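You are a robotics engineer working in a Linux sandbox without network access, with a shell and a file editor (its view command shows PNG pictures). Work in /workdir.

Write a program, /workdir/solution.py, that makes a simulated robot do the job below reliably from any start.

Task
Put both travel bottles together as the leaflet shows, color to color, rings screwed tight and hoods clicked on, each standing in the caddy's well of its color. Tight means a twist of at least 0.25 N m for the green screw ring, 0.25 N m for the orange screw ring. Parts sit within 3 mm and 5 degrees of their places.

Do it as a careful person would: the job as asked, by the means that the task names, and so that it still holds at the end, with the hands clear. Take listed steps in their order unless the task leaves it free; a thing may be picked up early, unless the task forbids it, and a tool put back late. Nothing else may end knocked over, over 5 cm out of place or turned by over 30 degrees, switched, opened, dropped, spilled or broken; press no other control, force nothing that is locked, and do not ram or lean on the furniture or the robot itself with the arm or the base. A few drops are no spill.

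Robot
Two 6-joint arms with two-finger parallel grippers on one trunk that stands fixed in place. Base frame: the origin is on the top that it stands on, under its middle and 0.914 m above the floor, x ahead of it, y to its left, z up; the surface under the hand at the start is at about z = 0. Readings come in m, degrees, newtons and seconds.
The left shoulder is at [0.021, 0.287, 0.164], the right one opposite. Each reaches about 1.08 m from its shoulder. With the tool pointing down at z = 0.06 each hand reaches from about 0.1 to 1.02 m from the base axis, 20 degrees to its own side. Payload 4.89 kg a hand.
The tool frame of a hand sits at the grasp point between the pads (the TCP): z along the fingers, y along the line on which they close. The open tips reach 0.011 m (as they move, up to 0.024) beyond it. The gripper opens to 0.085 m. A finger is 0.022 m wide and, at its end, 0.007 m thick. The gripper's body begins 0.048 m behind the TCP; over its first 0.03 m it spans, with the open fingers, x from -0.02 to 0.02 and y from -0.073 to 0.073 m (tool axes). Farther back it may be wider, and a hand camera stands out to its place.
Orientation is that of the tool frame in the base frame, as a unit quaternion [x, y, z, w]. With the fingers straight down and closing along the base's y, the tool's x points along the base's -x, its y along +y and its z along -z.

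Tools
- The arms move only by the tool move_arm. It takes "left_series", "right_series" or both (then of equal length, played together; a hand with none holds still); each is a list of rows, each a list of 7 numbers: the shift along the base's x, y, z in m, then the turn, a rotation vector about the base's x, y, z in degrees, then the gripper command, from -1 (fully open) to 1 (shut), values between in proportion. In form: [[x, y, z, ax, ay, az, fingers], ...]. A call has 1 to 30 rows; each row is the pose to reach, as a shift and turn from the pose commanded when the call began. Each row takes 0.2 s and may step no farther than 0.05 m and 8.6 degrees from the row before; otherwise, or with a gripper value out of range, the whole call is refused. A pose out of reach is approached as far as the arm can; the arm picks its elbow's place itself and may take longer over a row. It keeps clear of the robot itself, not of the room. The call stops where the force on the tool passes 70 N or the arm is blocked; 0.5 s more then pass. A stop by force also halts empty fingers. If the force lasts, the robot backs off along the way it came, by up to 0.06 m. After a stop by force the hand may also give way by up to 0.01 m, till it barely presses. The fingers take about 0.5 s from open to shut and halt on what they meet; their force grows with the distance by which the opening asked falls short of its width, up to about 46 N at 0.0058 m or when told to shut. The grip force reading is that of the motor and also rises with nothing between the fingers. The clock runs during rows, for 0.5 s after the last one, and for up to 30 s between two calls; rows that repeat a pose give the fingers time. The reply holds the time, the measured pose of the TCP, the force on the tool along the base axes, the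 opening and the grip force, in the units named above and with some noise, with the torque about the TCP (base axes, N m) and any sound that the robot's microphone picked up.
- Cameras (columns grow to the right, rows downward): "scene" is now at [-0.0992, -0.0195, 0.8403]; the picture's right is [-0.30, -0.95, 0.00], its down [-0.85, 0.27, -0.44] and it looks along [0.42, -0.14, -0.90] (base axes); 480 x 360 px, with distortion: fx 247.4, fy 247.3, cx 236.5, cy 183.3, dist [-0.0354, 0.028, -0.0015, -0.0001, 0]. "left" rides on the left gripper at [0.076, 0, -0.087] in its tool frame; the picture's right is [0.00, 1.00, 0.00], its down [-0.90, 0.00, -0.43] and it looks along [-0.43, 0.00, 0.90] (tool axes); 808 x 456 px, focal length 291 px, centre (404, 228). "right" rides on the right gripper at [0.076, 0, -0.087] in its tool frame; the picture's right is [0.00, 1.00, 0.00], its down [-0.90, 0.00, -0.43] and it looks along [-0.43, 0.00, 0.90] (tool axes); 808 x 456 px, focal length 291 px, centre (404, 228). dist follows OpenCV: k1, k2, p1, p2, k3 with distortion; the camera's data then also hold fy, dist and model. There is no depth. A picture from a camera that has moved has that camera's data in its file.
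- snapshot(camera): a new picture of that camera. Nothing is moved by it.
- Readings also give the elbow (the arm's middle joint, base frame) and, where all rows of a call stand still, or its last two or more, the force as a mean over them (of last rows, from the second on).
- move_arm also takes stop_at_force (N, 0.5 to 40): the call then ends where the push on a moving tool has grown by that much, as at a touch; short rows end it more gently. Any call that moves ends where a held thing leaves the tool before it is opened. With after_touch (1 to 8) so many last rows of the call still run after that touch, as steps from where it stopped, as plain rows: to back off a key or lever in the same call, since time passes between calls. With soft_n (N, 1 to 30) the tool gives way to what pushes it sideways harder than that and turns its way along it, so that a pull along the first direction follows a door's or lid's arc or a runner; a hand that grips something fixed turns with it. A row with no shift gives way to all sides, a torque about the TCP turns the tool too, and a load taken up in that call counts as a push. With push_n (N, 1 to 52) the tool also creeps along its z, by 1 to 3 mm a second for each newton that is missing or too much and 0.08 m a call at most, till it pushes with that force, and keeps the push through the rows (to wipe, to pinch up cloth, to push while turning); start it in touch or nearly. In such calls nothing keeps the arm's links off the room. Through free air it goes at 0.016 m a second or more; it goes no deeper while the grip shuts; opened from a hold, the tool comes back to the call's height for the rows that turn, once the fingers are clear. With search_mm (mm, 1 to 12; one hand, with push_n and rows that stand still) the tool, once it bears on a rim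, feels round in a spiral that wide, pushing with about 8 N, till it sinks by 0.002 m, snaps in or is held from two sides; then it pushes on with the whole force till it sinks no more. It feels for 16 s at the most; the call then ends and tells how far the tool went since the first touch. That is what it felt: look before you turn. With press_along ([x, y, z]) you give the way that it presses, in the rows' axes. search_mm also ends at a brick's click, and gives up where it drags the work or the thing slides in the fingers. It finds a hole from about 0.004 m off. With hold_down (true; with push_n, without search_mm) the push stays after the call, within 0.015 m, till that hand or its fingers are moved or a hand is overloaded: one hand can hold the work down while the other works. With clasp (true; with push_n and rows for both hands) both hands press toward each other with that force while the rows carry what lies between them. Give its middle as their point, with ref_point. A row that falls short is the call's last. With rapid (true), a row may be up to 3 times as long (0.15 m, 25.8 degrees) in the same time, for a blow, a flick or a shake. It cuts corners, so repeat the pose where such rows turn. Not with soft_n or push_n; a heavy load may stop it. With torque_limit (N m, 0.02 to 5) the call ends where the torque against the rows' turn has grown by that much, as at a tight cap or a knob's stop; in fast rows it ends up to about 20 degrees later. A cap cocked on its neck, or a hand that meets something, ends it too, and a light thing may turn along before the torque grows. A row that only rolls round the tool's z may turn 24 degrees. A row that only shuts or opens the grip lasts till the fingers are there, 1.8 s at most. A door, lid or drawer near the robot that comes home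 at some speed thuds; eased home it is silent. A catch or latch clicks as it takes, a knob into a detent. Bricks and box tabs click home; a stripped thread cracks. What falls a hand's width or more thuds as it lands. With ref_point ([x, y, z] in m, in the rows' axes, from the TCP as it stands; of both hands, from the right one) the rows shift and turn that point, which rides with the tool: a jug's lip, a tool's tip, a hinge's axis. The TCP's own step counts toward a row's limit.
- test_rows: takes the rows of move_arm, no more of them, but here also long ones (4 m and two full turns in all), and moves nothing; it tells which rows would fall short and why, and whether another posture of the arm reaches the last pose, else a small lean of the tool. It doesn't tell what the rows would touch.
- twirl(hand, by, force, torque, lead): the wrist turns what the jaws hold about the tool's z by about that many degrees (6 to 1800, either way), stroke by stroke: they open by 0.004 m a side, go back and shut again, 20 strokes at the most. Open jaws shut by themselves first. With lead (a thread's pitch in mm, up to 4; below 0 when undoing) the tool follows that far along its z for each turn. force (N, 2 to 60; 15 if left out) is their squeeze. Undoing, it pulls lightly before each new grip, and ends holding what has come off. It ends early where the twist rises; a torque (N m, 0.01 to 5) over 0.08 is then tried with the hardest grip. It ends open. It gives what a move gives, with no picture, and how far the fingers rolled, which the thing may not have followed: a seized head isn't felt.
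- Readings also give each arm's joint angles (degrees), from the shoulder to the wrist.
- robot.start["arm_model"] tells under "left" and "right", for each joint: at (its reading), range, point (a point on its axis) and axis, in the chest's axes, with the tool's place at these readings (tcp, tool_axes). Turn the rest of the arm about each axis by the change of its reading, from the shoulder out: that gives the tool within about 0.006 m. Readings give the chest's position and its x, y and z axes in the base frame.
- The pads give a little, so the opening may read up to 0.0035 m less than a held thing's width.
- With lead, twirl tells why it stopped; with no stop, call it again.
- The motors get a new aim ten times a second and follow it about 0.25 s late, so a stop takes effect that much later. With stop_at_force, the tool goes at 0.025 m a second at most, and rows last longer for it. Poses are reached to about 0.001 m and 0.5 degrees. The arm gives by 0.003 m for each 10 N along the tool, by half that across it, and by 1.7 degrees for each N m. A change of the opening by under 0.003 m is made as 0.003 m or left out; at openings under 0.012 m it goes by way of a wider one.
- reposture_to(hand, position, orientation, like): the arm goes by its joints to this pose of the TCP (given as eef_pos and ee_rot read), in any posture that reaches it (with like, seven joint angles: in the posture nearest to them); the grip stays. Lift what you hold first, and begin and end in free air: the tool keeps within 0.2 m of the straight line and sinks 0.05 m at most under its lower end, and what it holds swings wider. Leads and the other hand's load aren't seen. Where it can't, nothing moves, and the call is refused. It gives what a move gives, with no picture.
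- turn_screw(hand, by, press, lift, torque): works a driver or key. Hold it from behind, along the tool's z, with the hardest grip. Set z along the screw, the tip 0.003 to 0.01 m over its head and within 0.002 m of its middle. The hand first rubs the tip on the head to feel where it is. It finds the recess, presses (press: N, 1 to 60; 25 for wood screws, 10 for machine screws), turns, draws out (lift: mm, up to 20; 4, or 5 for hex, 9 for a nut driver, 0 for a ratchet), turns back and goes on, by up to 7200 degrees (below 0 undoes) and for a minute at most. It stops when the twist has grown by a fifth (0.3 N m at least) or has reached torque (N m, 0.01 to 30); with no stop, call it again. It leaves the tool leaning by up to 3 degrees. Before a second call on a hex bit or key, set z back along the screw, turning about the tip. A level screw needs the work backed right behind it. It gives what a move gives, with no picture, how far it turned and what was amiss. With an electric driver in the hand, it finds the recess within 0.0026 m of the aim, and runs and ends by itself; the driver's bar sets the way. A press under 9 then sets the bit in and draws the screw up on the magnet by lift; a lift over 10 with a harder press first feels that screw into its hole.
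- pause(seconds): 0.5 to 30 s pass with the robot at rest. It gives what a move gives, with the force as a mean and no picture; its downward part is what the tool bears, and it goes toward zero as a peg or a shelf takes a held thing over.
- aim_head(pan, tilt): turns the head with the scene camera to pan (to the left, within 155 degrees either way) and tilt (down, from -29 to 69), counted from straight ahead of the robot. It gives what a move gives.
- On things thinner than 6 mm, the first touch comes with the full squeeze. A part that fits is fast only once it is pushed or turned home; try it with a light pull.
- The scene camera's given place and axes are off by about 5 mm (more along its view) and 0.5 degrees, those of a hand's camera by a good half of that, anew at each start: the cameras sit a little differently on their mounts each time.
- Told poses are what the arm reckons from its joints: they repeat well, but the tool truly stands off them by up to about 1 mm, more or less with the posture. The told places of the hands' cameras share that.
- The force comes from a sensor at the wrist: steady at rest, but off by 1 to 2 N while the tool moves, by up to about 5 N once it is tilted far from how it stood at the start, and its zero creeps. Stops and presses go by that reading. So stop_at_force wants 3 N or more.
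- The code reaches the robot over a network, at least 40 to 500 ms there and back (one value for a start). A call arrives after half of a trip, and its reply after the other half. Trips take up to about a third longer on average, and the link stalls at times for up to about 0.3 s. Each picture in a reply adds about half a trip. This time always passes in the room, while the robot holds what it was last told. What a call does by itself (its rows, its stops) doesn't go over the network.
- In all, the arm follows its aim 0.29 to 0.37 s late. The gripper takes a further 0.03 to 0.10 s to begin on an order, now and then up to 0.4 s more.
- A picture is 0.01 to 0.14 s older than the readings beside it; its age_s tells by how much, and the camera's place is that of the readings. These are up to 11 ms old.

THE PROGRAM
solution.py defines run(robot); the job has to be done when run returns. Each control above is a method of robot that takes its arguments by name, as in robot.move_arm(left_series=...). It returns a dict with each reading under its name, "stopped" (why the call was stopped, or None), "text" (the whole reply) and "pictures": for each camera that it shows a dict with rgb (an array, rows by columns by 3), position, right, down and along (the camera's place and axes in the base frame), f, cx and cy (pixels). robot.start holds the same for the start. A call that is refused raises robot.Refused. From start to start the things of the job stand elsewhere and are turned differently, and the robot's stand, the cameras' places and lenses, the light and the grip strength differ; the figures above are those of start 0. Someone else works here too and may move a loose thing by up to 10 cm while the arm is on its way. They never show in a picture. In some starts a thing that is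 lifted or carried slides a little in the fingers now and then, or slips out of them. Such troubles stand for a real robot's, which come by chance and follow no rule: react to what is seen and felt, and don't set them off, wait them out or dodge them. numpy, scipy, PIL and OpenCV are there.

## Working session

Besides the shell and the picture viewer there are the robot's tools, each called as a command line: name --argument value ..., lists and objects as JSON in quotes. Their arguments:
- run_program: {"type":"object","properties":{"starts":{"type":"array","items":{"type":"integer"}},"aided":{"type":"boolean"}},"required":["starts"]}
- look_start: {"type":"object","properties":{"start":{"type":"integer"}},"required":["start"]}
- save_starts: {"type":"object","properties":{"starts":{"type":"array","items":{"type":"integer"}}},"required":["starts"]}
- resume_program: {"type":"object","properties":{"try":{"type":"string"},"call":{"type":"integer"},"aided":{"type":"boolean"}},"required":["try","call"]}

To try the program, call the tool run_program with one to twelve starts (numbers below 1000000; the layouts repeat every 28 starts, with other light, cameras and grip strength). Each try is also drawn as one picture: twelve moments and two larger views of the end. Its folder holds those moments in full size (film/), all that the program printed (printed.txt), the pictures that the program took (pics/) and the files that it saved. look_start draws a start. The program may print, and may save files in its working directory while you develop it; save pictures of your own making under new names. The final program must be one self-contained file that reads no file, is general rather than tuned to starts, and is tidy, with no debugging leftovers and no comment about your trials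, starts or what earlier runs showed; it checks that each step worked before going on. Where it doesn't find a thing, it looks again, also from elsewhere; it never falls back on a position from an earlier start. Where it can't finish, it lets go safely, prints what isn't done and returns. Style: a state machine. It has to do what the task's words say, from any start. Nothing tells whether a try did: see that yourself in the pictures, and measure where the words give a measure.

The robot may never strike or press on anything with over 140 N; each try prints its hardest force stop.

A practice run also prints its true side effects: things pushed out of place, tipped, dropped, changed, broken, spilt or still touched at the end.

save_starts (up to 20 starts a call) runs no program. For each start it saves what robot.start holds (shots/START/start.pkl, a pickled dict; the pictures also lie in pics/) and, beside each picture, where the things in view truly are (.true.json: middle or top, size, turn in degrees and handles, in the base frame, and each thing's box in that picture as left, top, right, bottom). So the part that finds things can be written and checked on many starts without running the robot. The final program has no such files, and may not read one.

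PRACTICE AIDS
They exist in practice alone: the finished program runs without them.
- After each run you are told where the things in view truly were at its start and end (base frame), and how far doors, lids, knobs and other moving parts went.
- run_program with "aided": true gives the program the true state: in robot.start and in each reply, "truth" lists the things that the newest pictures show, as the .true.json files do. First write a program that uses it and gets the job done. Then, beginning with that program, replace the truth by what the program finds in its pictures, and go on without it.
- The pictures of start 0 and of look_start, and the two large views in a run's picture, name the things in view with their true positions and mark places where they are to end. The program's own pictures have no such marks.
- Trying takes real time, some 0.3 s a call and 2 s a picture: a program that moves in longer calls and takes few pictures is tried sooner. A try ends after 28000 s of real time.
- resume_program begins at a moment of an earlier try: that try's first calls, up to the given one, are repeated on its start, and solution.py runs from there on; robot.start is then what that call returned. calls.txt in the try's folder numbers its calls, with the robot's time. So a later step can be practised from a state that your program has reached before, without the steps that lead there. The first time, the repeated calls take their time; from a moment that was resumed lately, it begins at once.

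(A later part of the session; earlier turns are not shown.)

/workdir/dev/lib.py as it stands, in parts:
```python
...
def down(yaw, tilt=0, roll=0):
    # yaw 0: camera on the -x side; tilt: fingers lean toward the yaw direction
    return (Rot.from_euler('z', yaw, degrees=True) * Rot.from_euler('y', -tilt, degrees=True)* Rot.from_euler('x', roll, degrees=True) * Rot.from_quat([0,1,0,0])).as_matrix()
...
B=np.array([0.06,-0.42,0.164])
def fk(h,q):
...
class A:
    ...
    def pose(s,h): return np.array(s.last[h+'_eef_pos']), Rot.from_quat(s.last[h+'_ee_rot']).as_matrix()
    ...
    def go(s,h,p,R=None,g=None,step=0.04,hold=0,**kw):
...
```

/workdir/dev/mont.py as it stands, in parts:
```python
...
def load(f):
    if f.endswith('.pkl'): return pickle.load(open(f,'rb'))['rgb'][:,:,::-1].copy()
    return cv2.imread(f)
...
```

resume_program --try "014_start24" --call 104 --aided true

```text
start 24: the program ran to its end; ended at 239 s after 44 calls; force stops 0; side effects: none; picture: runs/015_start24/film.png
truly, at the start (base frame, m): bottle caddy middle [0.405, 0.003, 0.019], turned 178.0 degrees; green travel bottle middle [0.541, -0.152, 0.053], turned -78.0 degrees; bottle vent middle [0.243, -0.075, 0.036], turned 159.0 degrees; bottle teat middle [0.449, -0.098, 0.02], turned 114.0 degrees; orange travel bottle middle [0.272, 0.101, 0.053], turned -177.0 degrees; bottle vent middle [0.349, -0.15, 0.036], turned 146.0 degrees; bottle teat middle [0.165, 0.208, 0.02], turned 60.0 degrees; green screw ring middle [0.445, -0.373, 0.01], turned -68.0 degrees; green bottle hood middle [0.253, -0.259, 0.028], turned 173.0 degrees; orange screw ring middle [0.136, 0.121, 0.01], turned 41.0 degrees; orange bottle hood middle [0.344, -0.272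, 0.028], turned 80.0 degrees; stretch wrap roll middle [0.75, -0.3, 0.075], turned 90.0 degrees; packing tape roll middle [0.78, -0.42, 0.024], turned 90.0 degrees; scanner cradle cord middle [0.738, 0.123, 0.011]; label printer plug middle [0.68, -0.11, 0.068], turned 90.0 degrees; bottle leaflet middle [0.461, 0.363, 0.133], turned -80.0 degrees
truly, at the end (base frame, m): bottle caddy middle [0.405, 0.003, 0.019], turned 178.0 degrees; green travel bottle middle [0.541, -0.152, 0.053], turned -78.0 degrees; orange travel bottle middle [0.355, 0.005, 0.059], turned -179.0 degrees; bottle vent middle [0.349, -0.15, 0.036], turned 146.0 degrees; bottle teat middle [0.165, 0.208, 0.02], turned 60.0 degrees; green screw ring middle [0.445, -0.373, 0.01], turned -68.0 degrees; green bottle hood middle [0.253, -0.259, 0.028], turned 173.0 degrees; orange screw ring middle [0.355, 0.005, 0.108], turned 151.0 degrees; orange bottle hood middle [0.355, 0.005, 0.131], turned 80.0 degrees; bottle leaflet middle [0.461, 0.363, 0.133], turned -80.0 degrees; drying stand middle [0.43, -0.225, 0.034], turned -90.0 degrees
nd): the force on the tool changed by as much as was asked; the commanded pose now lies on the row's line, as far along as the tool got"]
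     [('orange screw r', [0.355, 0.005, 0.107], 151.0, 0), ('orange bottle ', [0.355, 0.005, 0.133], 80.0, 0)] 40.2
go [0.355  0.0047 0.16  ] right [0.3551, 0.0052, 0.1842] F [0.4, 0.4, 1.7] T [-0.01, -0.03, 0.0] w 0.0 41.2 t 226.7 ["stopped in row 1 (right hand): the force on the tool changed by as much as was asked; the commanded pose now lies on the row's line, as far along as the tool got"]
     [('orange screw r', [0.355, 0.005, 0.108], 151.0, 0), ('orange bottle ', [0.355, 0.005, 0.133], 80.0, 0)] 40.2
go [0.355  0.0047 0.16  ] right [0.355, 0.0054, 0.1833] F [-0.1, 0.0, 0.1] T [0.01, -0.02, -0.01] w 0.0 40.1 t 228.8 ['heard: snap', "stopped in row 1 (right hand): the force on the tool changed by as much as was asked; the commanded pose now lies on the row's line, as far along as the tool got"]
     [('orange screw r', [0.355, 0.005, 0.108], 151.0, 0), ('orange bottle ', [0.355, 0.005, 0.131], 80.0, 0)] 40.2
go [0.355  0.0047 0.16  ] right [0.3548, 0.0051, 0.1832] F [-0.2, 0.4, 1.9] T [-0.01, -0.04, 0.01] w 0.0 41.2 t 231.1 ["stopped in row 1 (right hand): the force on the tool changed by as much as was asked; the commanded pose now lies on the row's line, as far along as the tool got"]
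     [('orange screw r', [0.355, 0.005, 0.107], 151.0, 0), ('orange bottle ', [0.355, 0.005, 0.131], 80.0, 0)] 40.2
go [0.355  0.0047 0.16  ] right [0.3551, 0.0053, 0.1831] F [0.3, 0.0, 3.6] T [0.05, -0.01, -0.01] w 0.0 41.3 t 233.4 ["stopped in row 1 (right hand): the force on the tool changed by as much as was asked; the commanded pose now lies on the row's line, as far along as the tool got"]
     [('orange screw r', [0.355, 0.005, 0.107], 151.0, 0), ('orange bottle ', [0.355, 0.005, 0.131], 80.0, 0)] 40.1
go [0.355  0.0047 0.16  ] right [0.3551, 0.005, 0.1831] F [0.4, 0.5, 5.3] T [0.05, -0.06, 0.0] w 0.0 40.9 t 235.8 ["stopped in row 1 (right hand): the force on the tool changed by as much as was asked; the commanded pose now lies on the row's line, as far along as the tool got"]
     [('orange screw r', [0.355, 0.004, 0.107], 151.0, 0), ('orange bottle ', [0.355, 0.004, 0.131], 80.0, 0)] 40.1
go [0.355  0.0047 0.25  ] right [0.3544, 0.0044, 0.2492] F [0.1, -0.1, -0.7] T [0.02, 0.02, -0.01] w 0.0849 0.0 t 237.8 []
     [('orange screw r', [0.355, 0.005, 0.108], 151.0, 0), ('orange bottle ', [0.355, 0.005, 0.131], 80.0, 0)] 40.2
```

```bash
cd /workdir; d=$(ls -d runs/* | tail -1); cat $d/printed.txt | sed 's/the force on the tool changed by as much as was asked; the commanded pose now lies on the row.s line, as far along as the tool got/FORCE/' | cut -c1-250 | head -42
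```

```text
raw right [0.356, 0.0052, 0.1241] F [-0.3, -0.6, 1.8] T [0.0, -0.06, -0.01] w 0.0489 41.0 t 178.7 ['stopped in row 21 (right hand): the torque grew by the amount asked; the commanded pose is now the measured one']
     [('bottle caddy', [0.405, 0.003, 0.019], 178.0, 0), ('orange travel ', [0.356, 0.005, 0.059], -178.0, 0), ('orange screw r', [0.356, 0.005, 0.108], 152.0, 0)] -36.9
raw right [0.3558, 0.0053, 0.1241] F [0.1, -0.7, 0.3] T [0.01, -0.03, -0.01] w 0.0489 41.1 t 180.7 []
     [('bottle caddy', [0.405, 0.003, 0.019], 178.0, 0), ('orange travel ', [0.356, 0.005, 0.059], -178.0, 0), ('orange screw r', [0.356, 0.005, 0.108], 152.0, 0)] -36.9
raw right [0.3558, 0.0053, 0.1241] F [-0.2, 0.2, -0.1] T [-0.02, -0.02, 0.0] w 0.0621 0.0 t 182.9 []
     [('bottle caddy', [0.405, 0.003, 0.019], 178.0, 0), ('orange travel ', [0.356, 0.005, 0.059], -178.0, 0), ('orange screw r', [0.356, 0.005, 0.108], 152.0, 0)] -36.9
raw right [0.3558, 0.0053, 0.1241] F [0.0, 0.0, 0.1] T [0.02, 0.0, 0.0] w 0.0621 0.0 t 184.9 []
raw right [0.3558, 0.0053, 0.1243] F [-0.1, -0.1, 2.6] T [-0.03, 0.06, -0.01] w 0.0489 50.1 t 187.3 []
raw right [0.3561, 0.0057, 0.1243] F [-0.1, -0.7, 2.2] T [0.01, 0.04, 0.01] w 0.0489 50.1 t 190.3 ['stopped in row 11 (right hand): the torque grew by the amount asked; the commanded pose is now the measured one']
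     [('bottle caddy', [0.405, 0.003, 0.019], 178.0, 0), ('orange travel ', [0.356, 0.005, 0.059], -179.0, 0), ('orange screw r', [0.356, 0.006, 0.108], 151.0, 0)] -36.4
raw right [0.356, 0.0057, 0.1243] F [0.4, 0.1, -0.2] T [0.0, 0.07, 0.0] w 0.0615 0.1 t 192.5 []
     [('bottle caddy', [0.405, 0.003, 0.019], 178.0, 0), ('orange travel ', [0.356, 0.005, 0.059], -179.0, 0), ('orange screw r', [0.356, 0.005, 0.108], 151.0, 0)] -36.4
go [0.355  0.0047 0.25  ] right [0.3547, 0.0043, 0.2497] F [0.3, 0.1, -0.4] T [0.0, 0.05, -0.01] w 0.0615 0.0 t 194.9 []
go [ 0.344 -0.272  0.25 ] right [0.3438, -0.2715, 0.2503] F [-0.1, 0.5, -0.3] T [-0.08, -0.01, -0.01] w 0.0852 0.1 t 197.9 []
go [ 0.344 -0.272  0.028] right [0.3445, -0.2716, 0.0278] F [0.0, 0.0, 0.4] T [0.01, -0.02, 0.0] w 0.0852 0.1 t 200.5 []
raw right [0.3443, -0.2716, 0.0279] F [0.0, 0.0, 0.7] T [0.04, -0.01, 0.0] w 0.0549 16.5 t 202.6 []
go [ 0.344 -0.272  0.25 ] right [0.344, -0.2723, 0.2501] F [0.1, 0.0, -1.1] T [0.0, 0.01, -0.01] w 0.0549 16.7 t 205.2 []
go [0.355  0.0047 0.25  ] right [0.3543, 0.005, 0.2496] F [-0.1, -0.4, -0.6] T [0.07, -0.03, -0.01] w 0.0549 16.5 t 207.7 []
go [0.355  0.0047 0.165 ] right [0.3561, 0.0048, 0.1647] F [0.3, -0.2, -0.3] T [0.04, 0.03, 0.0] w 0.0567 24.2 t 209.3 []
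     [('orange screw r', [0.356, 0.005, 0.108], 151.0, 0), ('orange bottle ', [0.356, 0.005, 0.166], 80.0, 0)] 40.1
go [0.355  0.0047 0.125 ] right [0.3552, 0.0044, 0.1315] F [0.5, 0.2, 1.1] T [0.02, 0.05, 0.01] w 0.0579 31.6 t 212.5 ["stopped in row 1 (right hand): FORCE"]
     [('orange screw r', [0.355, 0.005, 0.108], 151.0, 0), ('orange bottle ', [0.355, 0.004, 0.133], 80.0, 0)] 40.1
raw right [0.3552, 0.0044, 0.1315] F [0.5, -0.1, 0.0] T [0.03, 0.07, 0.0] w 0.0753 0.0 t 215.2 []
     [('orange screw r', [0.355, 0.005, 0.108], 151.0, 0), ('orange bottle ', [0.355, 0.004, 0.133], 80.0, 0)] 40.1
go [0.355  0.0047 0.21  ] right [0.355, 0.0041, 0.2105] F [0.2, 0.2, -0.4] T [-0.01, 0.03, -0.02] w 0.0753 0.0 t 217.1 []
raw right [0.355, 0.0042, 0.21] F [0.1, 0.1, -0.4] T [0.0, 0.02, -0.01] w 0.0 40.1 t 219.6 []
     [('orange screw r', [0.355, 0.005, 0.108], 151.0, 0), ('orange bottle ', [0.355, 0.004, 0.133], 80.0, 0)] 40.1
go [0.355  0.0047 0.17  ] right [0.3554, 0.0049, 0.1842] F [0.3, 0.2, 1.2] T [-0.01, 0.01, 0.01] w 0.0 41.3 t 222.5 ["stopped in row 2 (right hand): FORCE"]
     [('orange screw r', [0.355, 0.005, 0.108], 151.0, 0), ('orange bottle ', [0.355, 0.005, 0.133], 80.0, 0)] 40.1
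go [0.355  0.0047 0.16  ] right [0.3551, 0.0051, 0.1842] F [0.5, 0.2, 2.1] T [-0.03, 0.03, 0.0] w 0.0 40.7 t 224.6 ["stopped in row 1 (right hand): FORCE"]
     [('orange screw r', [0.355, 0.005, 0.107], 151.0, 0), ('orange bottle ', [0.355, 0.005, 0.133], 80.0, 0)] 40.2
go [0.355  0.0047 0.16  ] right [0.3551, 0.0052, 0.1842] F [0.4, 0.4, 1.7] T [-0.01, -0.03, 0.0] w 0.0 41.2 t 226.7 ["stopped in row 1 (right hand): FORCE"]
     [('orange screw r', [0.355, 0.005, 0.108], 151.0, 0), ('orange bottle ', [0.355, 0.005, 0.133], 80.0, 0)] 40.2
go [0.355  0.0047 0.16  ] right [0.355, 0.0054, 0.1833] F [-0.1, 0.0, 0.1] T [0.01, -0.02, -0.01] w 0.0 40.1 t 228.8 ['heard: snap', "stopped in row 1 (right hand): FORCE"]
     [('orange screw r', [0.355, 0.005, 0.108], 151.0, 0), ('orange bottle ', [0.355, 0.005, 0.131], 80.0, 0)] 40.2
go [0.355  0.0047 0.16  ] right [0.3548, 0.0051, 0.1832] F [-0.2, 0.4, 1.9] T [-0.01, -0.04, 0.01] w 0.0 41.2 t 231.1 ["stopped in row 1 (right hand): FORCE"]
     [('orange screw r', [0.355, 0.005, 0.107], 151.0, 0), ('orange bottle ', [0.355, 0.005, 0.131], 80.0, 0)] 40.2
go [0.355  0.0047 0.16  ] right [0.3551, 0.0053, 0.1831] F [0.3, 0.0, 3.6] T [0.05, -0.01, -0.01] w 0.0 41.3 t 233.4 ["stopped in row 1 (right hand): FORCE"]
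     [('orange screw r', [0.355, 0.005, 0.107], 151.0, 0), ('orange bottle ', [0.355, 0.005, 0.131], 80.0, 0)] 40.1
go [0.355  0.0047 0.16  ] right [0.3551, 0.005, 0.1831] F [0.4, 0.5, 5.3] T [0.05, -0.06, 0.0] w 0.0 40.9 t 235.8 ["stopped in row 1 (right hand): FORCE"]
     [('orange screw r', [0.355, 0.004, 0.107], 151.0, 0), ('orange bottle ', [0.355, 0.004, 0.131], 80.0, 0)] 40.1
go [0.355  0.0047 0.25  ] right [0.3544, 0.0044, 0.2492] F [0.1, -0.1, -0.7] T [0.02, 0.02, -0.01] w 0.0849 0.0 t 237.8 []
```

```bash
cd /workdir; python3 - <<'EOF'
import pickle,cv2,numpy as np
def proj(p,X):
    R=np.stack([p['right'],p['down'],p['along']]); d=(np.asarray(X,float)-p['position'])@R.T
    K=np.array([[p['f'],0,p['cx']],[0,p.get('fy',p['f']),p['cy']],[0,0,1]])
    return cv2.projectPoints(d.reshape(-1,3),np.zeros(3),np.zeros(3),K,np.array(p.get('dist',np.zeros(5)),float))[0].reshape(-1,2)
ims=[]
for i in (11,15,6,25):
    s=pickle.load(open(f'shots/{i}/start.pkl','rb')); p=s['pictures']['scene']
    im=cv2.resize(p['rgb'][:,:,::-1].copy(),None,fx=2,fy=2,interpolation=cv2.INTER_CUBIC)
    for x in np.arange(-0.3,0.11,0.05):
        for z in np.arange(0,0.95,0.05):
            u=proj(p,[x,0,z])[0]*2
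            big=abs(x)<1e-6 or abs(z)<1e-6 or round(z*100)%20==0 and round(x*100)%10==0
            cv2.circle(im,(int(u[0]),int(u[1])),3 if big else 1,(0,255,255) if abs(x)>1e-6 else (0,0,255),-1)
    ims.append(im)
cv2.imwrite('tmp/a.png',np.vstack([np.hstack(ims[:2]),np.hstack(ims[2:])]))
EOF
```

```text
(no output)
```

View /workdir/tmp/a.png

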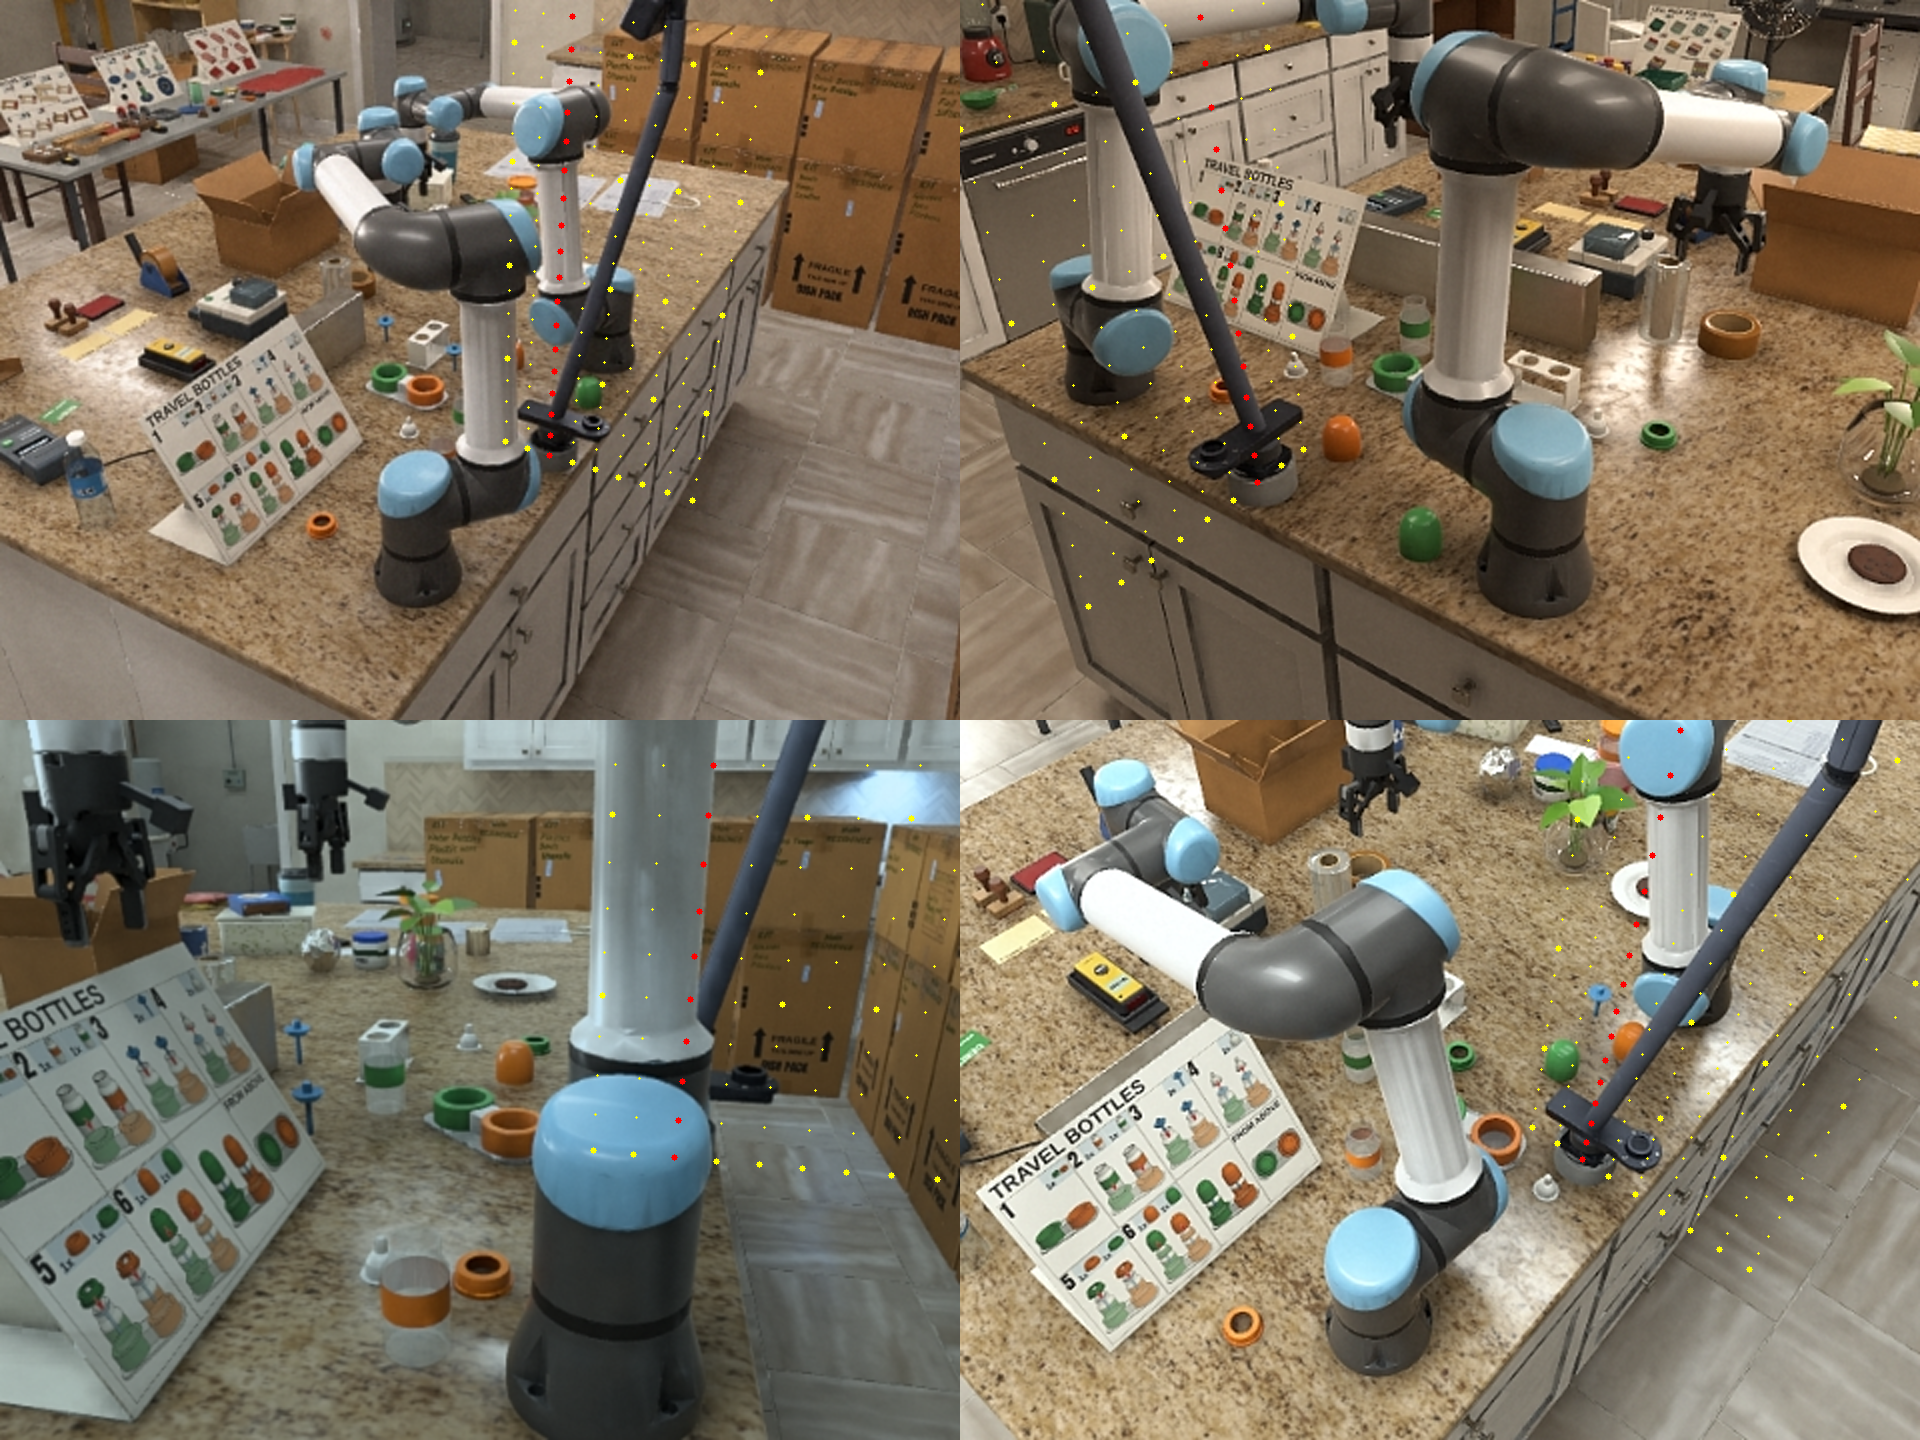

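```bash
cd /workdir; cat > dev/kin.py <<'EOF'
import numpy as np
from scipy.spatial.transform import Rotation as Rot
UP=np.array([0,0,1.]); MIRROR=np.array([1,-1,1.])
SHOULDER=np.array([0.06,-0.42,0.164])
LO=np.array([-170,-95,2,-66,-170,-175.]); HI=np.array([170,112,164,273,170,175.])
def frames(q):
    q=np.radians(np.atleast_2d(q)); c,s=np.cos(q.T)[...,None],np.sin(q.T)[...,None]; o=0*c[0]
    u=np.hstack([c[0],s[0],o]); n=np.hstack([-s[0],c[0],o])
    fore=(q[:,1]+q[:,2])[:,None]; ph=fore-q[:,3:4]
    d1=s[1]*u+c[1]*UP; d2=np.sin(fore)*u+np.cos(fore)*UP
    e=SHOULDER+0.425*d1; w=e+0.392*d2
    a=np.cos(ph)*u-np.sin(ph)*UP; t=-s[4]*(np.cos(ph)*UP+np.sin(ph)*u)+c[4]*n
    x=-a*c[5]-np.cross(t,a)*s[5]
    w2=w+0.134*n; w3=w2+0.1*a
    return dict(n=n,e=e,w=w,w2=w2,w3=w3,a=a,t=t,x=x,p=w3+0.242*t,d1=d1,d2=d2)
def ik(h,p,R,flip=1):
    x,t=R[:,0],R[:,2]
    if h=='left': p,x,t=p*MIRROR,x*MIRROR,t*MIRROR
    w3=p-0.242*t-SHOULDER; D=np.hypot(w3[0],w3[1])
    if D<0.14: return None
    q1=np.arctan2(w3[1],w3[0])-np.arcsin(0.134/D)
    u=np.array([np.cos(q1),np.sin(q1),0]); n=np.array([-u[1],u[0],0])
    q5=flip*np.arccos(t@n); t0=(t-(t@n)*n)/np.sin(q5); ph=np.arctan2(-t0@u,-t0[2])
    a=np.cos(ph)*u-np.sin(ph)*UP; w=w3-0.1*a; r,z=w@u,w[2]
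    c=(r*r+z*z-0.425**2-0.392**2)/(2*0.425*0.392)
    if abs(c)>1: return None
    q3=np.arccos(c); q2=np.arctan2(r,z)-np.arctan2(0.392*np.sin(q3),0.425+0.392*c)
    q6=np.arctan2(-x@np.cross(t,a),-x@a)
    q=np.degrees([q1,q2,q3,q2+q3-ph,q5,q6]); q=(q-(LO+HI)/2+180)%360-180+(LO+HI)/2
    return q if np.all((q>LO)&(q<HI)) else None
def segs(h,q):
    f={k:v[0] for k,v in frames(q).items()}; n,t,a,x=f['n'],f['t'],f['a'],f['x']; y=np.cross(t,x); S=SHOULDER; p=f['p']
    L=dict(base=(S*[1,1,0],S+0.02*UP,0.06),sh=(S+0.038*n,S+0.158*n,0.06),up=(S+0.138*n,S+0.138*n+0.4*f['d1'],0.05),
      el=(f['e']+0.027*n,f['e']+0.147*n,0.055),fo=(f['e']+0.007*n+0.01*f['d2'],f['w']+0.007*n,0.038),
      w1=(f['w']-0.013*n,f['w']+0.127*n,0.04),w2=(f['w2']-0.01*a,f['w2']+0.11*a,0.04),w3=(f['w3']-0.02*t,f['w3']+0.06*t,0.04),
      gb=(f['w3']+0.08*t,p-0.085*t,0.04),kn=(p-0.055*t-0.053*y,p-0.055*t+0.053*y,0.02),f1=(p-0.04*t+0.055*y,p+0.048*y,0.011),f2=(p-0.04*t-0.055*y,p-0.048*y,0.011),
      cam=(p-0.1*t+0.08*x,p-0.1*t+0.04*x,0.02))
    m=MIRROR if h=='left' else 1
    return {k:(v[0]*m,v[1]*m,v[2]) for k,v in L.items()}
POLE=dict(foot=(np.array([0,0,0.]),np.array([0,0,0.04]),0.05),plate=(np.array([-0.09,0,0.095]),np.array([0.06,0,0.095]),0.028),mast=(np.array([-0.01,0,0.1]),np.array([-0.155,0,0.68]),0.02),head=(np.array([-0.13,-0.04,0.86]),np.array([-0.13,0.04,0.86]),0.05))
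T=np.linspace(0,1,25)[:,None]
def sd(A,B):
    P=A[0]+T*(A[1]-A[0]); d=B[1]-B[0]; s=np.clip((P-B[0])@d/(d@d),0,1)
    return np.linalg.norm(P-B[0]-s[:,None]*d,axis=1).min()-A[2]-B[2]
OWN=[(a,b) for a in ('w1','w2','w3','gb','kn','f1','f2','cam') for b in ('base','sh','up')]+[(a,'fo') for a in ('w3','gb','kn','f1','f2','cam')]+[('fo','base'),('fo','sh'),('cam','w1'),('cam','w2')]
def dists(h,q,qo):
    A=segs(h,q); O=segs('left' if h=='right' else 'right',qo); D={}
    for a,b in OWN: D['own',a,b]=sd(A[a],A[b])
    for a in A:
        if a=='base': continue
        for b in O: D['oth',a,b]=sd(A[a],O[b])
        for b in POLE: D['pole',a,b]=sd(A[a],POLE[b])
    return D
EOF
cat > solution.py <<'EOF'
import sys; sys.path.insert(0,'/workdir/dev')
from lib import *
import kin
def run(robot):
    a=A(robot); rng=np.random.default_rng(1); out=[]
    for h in ('left','right'):
        p,R=a.pose(h); a.go(h,[p[0],p[1],0.42])
    for lp in ([0.5,0.6,0.45],[0.45,0.2,0.4]):
      a.go('left',lp,down(0,0)); a.go('right',[0.42,-0.3,0.35],down(0,0))
      qo=q6(a.last,'left'); h='right'; p0,R0=a.pose(h); n=0
      while n<250:
        p=np.array([rng.uniform(-0.05,0.55),rng.uniform(-0.65,0.4),rng.uniform(0.02,0.3)])
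        R=down(rng.uniform(-120,120),rng.uniform(-50,50))
        q=kin.ik(h,p,R)
        if q is None or not 25<q[4]<155: continue
        D=kin.dists(h,q,qo); k=min(D,key=D.get)
        if not -0.015<D[k]<0.05: continue
        # approach from the home pose through a clear point near by
        best=None
        for _ in range(12):
            v=rng.normal(size=3); v*=0.06/np.linalg.norm(v); q2=kin.ik(h,p+v,R)
            if q2 is None: continue
            d=min(kin.dists(h,q2,qo).values())
            if best is None or d>best[0]: best=(d,q2)
        if best is None or best[0]<0.04: continue
        q0=q6(a.last,h); path=[q0+(best[1]-q0)*s for s in np.linspace(0,1,11)[1:]]
        if min(min(kin.dists(h,x,qo).values()) for x in path)<0.035: continue
        rows=[]
        for x in path+[q]:
            pp,RR=fk(h,x); rows.append([float(v) for v in [*(pp-p0),*np.degrees(Rot.from_matrix(RR@R0.T).as_rotvec()),-1]])
        try: r=robot.test_rows(right_series=rows)
        except robot.Refused as e: print('ref',e); continue
        out.append((q,qo,best[1],r['text'])); n+=1
    pickle.dump(out,open('coll.pkl','wb'))
EOF
```

```text
(no output)
```

run_program --starts '[3]'

```text
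start 3: the program ran to its end; ended at 130 s after 506 calls; force stops 0; side effects: none; picture: runs/016_start3/film.png
truly, at the start (base frame, m): bottle caddy middle [0.432, -0.031, 0.019], turned -93.0 degrees; green travel bottle middle [0.23, -0.079, 0.053], turned -149.0 degrees; bottle vent middle [0.311, -0.308, 0.036], turned 32.0 degrees; bottle teat middle [0.385, -0.365, 0.02], turned -157.0 degrees; orange travel bottle middle [0.227, 0.106, 0.053], turned 115.0 degrees; bottle vent middle [0.065, -0.069, 0.036], turned 82.0 degrees; bottle teat middle [0.3, 0.255, 0.02], turned 9.0 degrees; green screw ring middle [0.311, -0.211, 0.01], turned 23.0 degrees; green bottle hood middle [0.215, -0.399, 0.028], turned 79.0 degrees; orange screw ring middle [0.328, 0.141, 0.01], turned -166.0 degrees; orange bottle hood middle [0.571, -0.315, 0.028], turned -19.0 degrees; scanner cradle plug middle [0.68, 0.13, 0.068], turned 90.0 degrees; label printer plug middle [0.68, -0.11, 0.068], turned 90.0 degrees; scanner cradle cord middle [0.738, 0.123, 0.011]; drying stand middle [0.43, -0.225, 0.034], turned -90.0 degrees; bottle leaflet middle [0.484, 0.32, 0.133], turned -90.0 degrees
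truly, at the end (base frame, m): bottle caddy middle [0.432, -0.031, 0.019], turned -93.0 degrees; green travel bottle middle [0.23, -0.079, 0.053], turned -149.0 degrees; bottle vent middle [0.311, -0.308, 0.036], turned 32.0 degrees; bottle teat middle [0.385, -0.365, 0.02], turned -157.0 degrees; orange travel bottle middle [0.227, 0.106, 0.053], turned 115.0 degrees; bottle vent middle [0.065, -0.069, 0.036], turned 82.0 degrees; bottle teat middle [0.3, 0.255, 0.02], turned 9.0 degrees; green screw ring middle [0.311, -0.211, 0.01], turned 23.0 degrees; green bottle hood middle [0.215, -0.399, 0.028], turned 79.0 degrees; orange screw ring middle [0.328, 0.141, 0.01], turned -166.0 degrees; orange bottle hood middle [0.571, -0.315, 0.028], turned -19.0 degrees; drying stand middle [0.43, -0.225, 0.034], turned -90.0 degrees; bottle leaflet middle [0.484, 0.32, 0.133], turned -90.0 degrees; scanner cradle plug middle [0.68, 0.13, 0.068], turned 90.0 degrees; label printer plug middle [0.68, -0.11, 0.068], turned 90.0 degrees; stretch wrap roll middle [0.75, -0.3, 0.075], turned 90.0 degrees
go [0.6162 0.0702 0.42  ] left [0.6162, 0.0697, 0.4197] F [-0.2, 0.5, -0.8] T [-0.07, -0.02, 0.0] w 0.0852 0.1 t 1.5 []
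go [ 0.4673 -0.4129  0.42  ] right [0.467, -0.4127, 0.4198] F [-0.9, 0.0, -0.8] T [0.0, -0.14, -0.01] w 0.0852 0.1 t 2.9 []
go [0.5  0.6  0.45] left [0.5004, 0.6004, 0.4502] F [-0.1, 0.4, -0.4] T [-0.05, -0.02, 0.01] w 0.0852 0.1 t 6.4 []
go [ 0.42 -0.3   0.35] right [0.4197, -0.2998, 0.3502] F [-0.1, -0.2, 0.3] T [0.05, -0.03, 0.01] w 0.0852 0.1 t 7.9 []
go [0.45 0.2  0.4 ] left [0.4496, 0.2004, 0.4003] F [-0.5, 0.6, -0.8] T [-0.09, -0.07, 0.02] w 0.0852 0.0 t 69.8 []
go [ 0.42 -0.3   0.35] right [0.4199, -0.3004, 0.3502] F [0.0, -0.3, 0.2] T [0.03, -0.02, 0.01] w 0.0852 0.0 t 70.8 []
```

```bash
cd /workdir; python3 - <<'EOF'
import sys; sys.path.insert(0,'dev')
import pickle,kin,numpy as np,re,collections
D=pickle.load(open('runs/016_start3/coll.pkl','rb'))
print(collections.Counter(re.sub(r'[\d.\-]+','#',d[3])[:110] for d in D).most_common(8))
G=collections.defaultdict(list)
for q,qo,q2,t in D:
    d=kin.dists('right',q,qo); k=min(d,key=d.get)
    ok='short' not in t
    if not ok and not t.split('fall short: ')[1].startswith('row 11'): continue
    kk=k if k[0]!='oth' else ('oth',k[1] if k[1] in('cam','f1','f2','kn') else 'link','*')
    G[kk].append((round(d[k]*1000),ok))
for k,v in sorted(G.items()):
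    print(k,'ok',sorted(x for x,o in v if o)[:6],'bad',sorted(x for x,o in v if not o)[-6:],len(v))
EOF
```

```text
[('every row is in reach', 329), ("right hand would fall short: row # (row #: the arm would meet the robot's body; short by # m and # degrees; no", 113), ('right hand would fall short: row # (row #: the arm would meet the other arm; short by # m and # degrees; no cl', 32), ('right hand would fall short: row #, #, #, # (row #: joint # at its end (# is at the shoulder); short by # m an', 16), ('right hand would fall short: row #, #, #, #, # (row #: joint # at its end (# is at the shoulder); short by # m', 4), ("right hand would fall short: row # (row #: the arm would meet the robot's body; short by # m and # degrees; an", 2), ('right hand would fall short: row # (row #: joint # at its end (# is at the shoulder); short by # m and # degre', 2), ('right hand would fall short: row #, #, #, #, #, # (row #: joint # at its end (# is at the shoulder); short by ', 1)]
('oth', 'cam', '*') ok [6, 10, 11, 25, 28, 29] bad [-12, -7, -6, 6, 10, 23] 22
('oth', 'f1', '*') ok [23, 23, 28, 31, 32, 33] bad [-1, 9] 14
('oth', 'f2', '*') ok [9, 27, 47] bad [24, 31] 5
('oth', 'kn', '*') ok [11, 24, 25, 28, 31, 33] bad [13, 18, 20, 20, 20, 25] 26
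('oth', 'link', '*') ok [-5, -3, 2, 3, 8, 13] bad [0, 0, 8, 12, 21, 35] 68
('own', 'cam', 'sh') ok [19, 20, 22, 26, 28, 31] bad [12, 13, 14, 14, 18, 20] 23
('own', 'cam', 'w1') ok [28, 30, 31, 32, 36, 36] bad [] 33
('own', 'f1', 'base') ok [23, 26, 27, 31, 35, 39] bad [-9, -6, 1] 10
('own', 'f1', 'sh') ok [24, 26, 28, 29, 35, 36] bad [17, 17, 19, 23, 23, 23] 41
('own', 'f1', 'up') ok [] bad [-9, 2] 2
('own', 'f2', 'base') ok [36, 36] bad [3, 3] 4
('own', 'f2', 'sh') ok [10, 16, 20, 20, 33, 33] bad [2, 2, 5, 8, 16, 17] 23
('own', 'f2', 'up') ok [26, 35] bad [-4, 12, 20, 25] 6
('own', 'gb', 'sh') ok [38] bad [2, 13, 22, 33] 5
('own', 'kn', 'sh') ok [21, 26, 29, 36, 43, 46] bad [-1, 5, 9, 10, 21, 23] 16
('own', 'w1', 'base') ok [37, 38, 39, 42, 42, 47] bad [29, 30, 31, 33, 34, 34] 28
('own', 'w2', 'up') ok [45, 46] bad [26] 3
('pole', 'cam', 'mast') ok [-5, 9, 12, 14, 19, 25] bad [-15, -7, -6, -3, -2] 17
('pole', 'cam', 'plate') ok [-4, -1, 14, 16, 16, 18] bad [] 12
('pole', 'el', 'mast') ok [11, 21, 27, 32, 38, 39] bad [-12, -4, -2, 0, 3, 12] 18
('pole', 'f1', 'foot') ok [5] bad [] 1
('pole', 'f1', 'mast') ok [-6, 17, 23, 26] bad [] 4
('pole', 'f1', 'plate') ok [-1, 6, 7, 9, 24, 25] bad [-2] 16
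('pole', 'f2', 'mast') ok [25, 34] bad [-15, -13, -2, 38] 6
('pole', 'f2', 'plate') ok [-9, 0, 13, 13, 14, 25] bad [] 16
('pole', 'gb', 'plate') ok [25, 48] bad [] 2
('pole', 'kn', 'mast') ok [6, 9, 27, 29, 31, 35] bad [-10, -1, -1, 13] 13
('pole', 'kn', 'plate') ok [-12, -5, -2, -1, 0, 5] bad [] 18
('pole', 'w2', 'mast') ok [10, 16, 19, 22, 22, 27] bad [-5, -4, 3, 4, 7, 8] 22
('pole', 'w2', 'plate') ok [36, 40] bad [] 2
('pole', 'w3', 'mast') ok [34] bad [-14] 2
```

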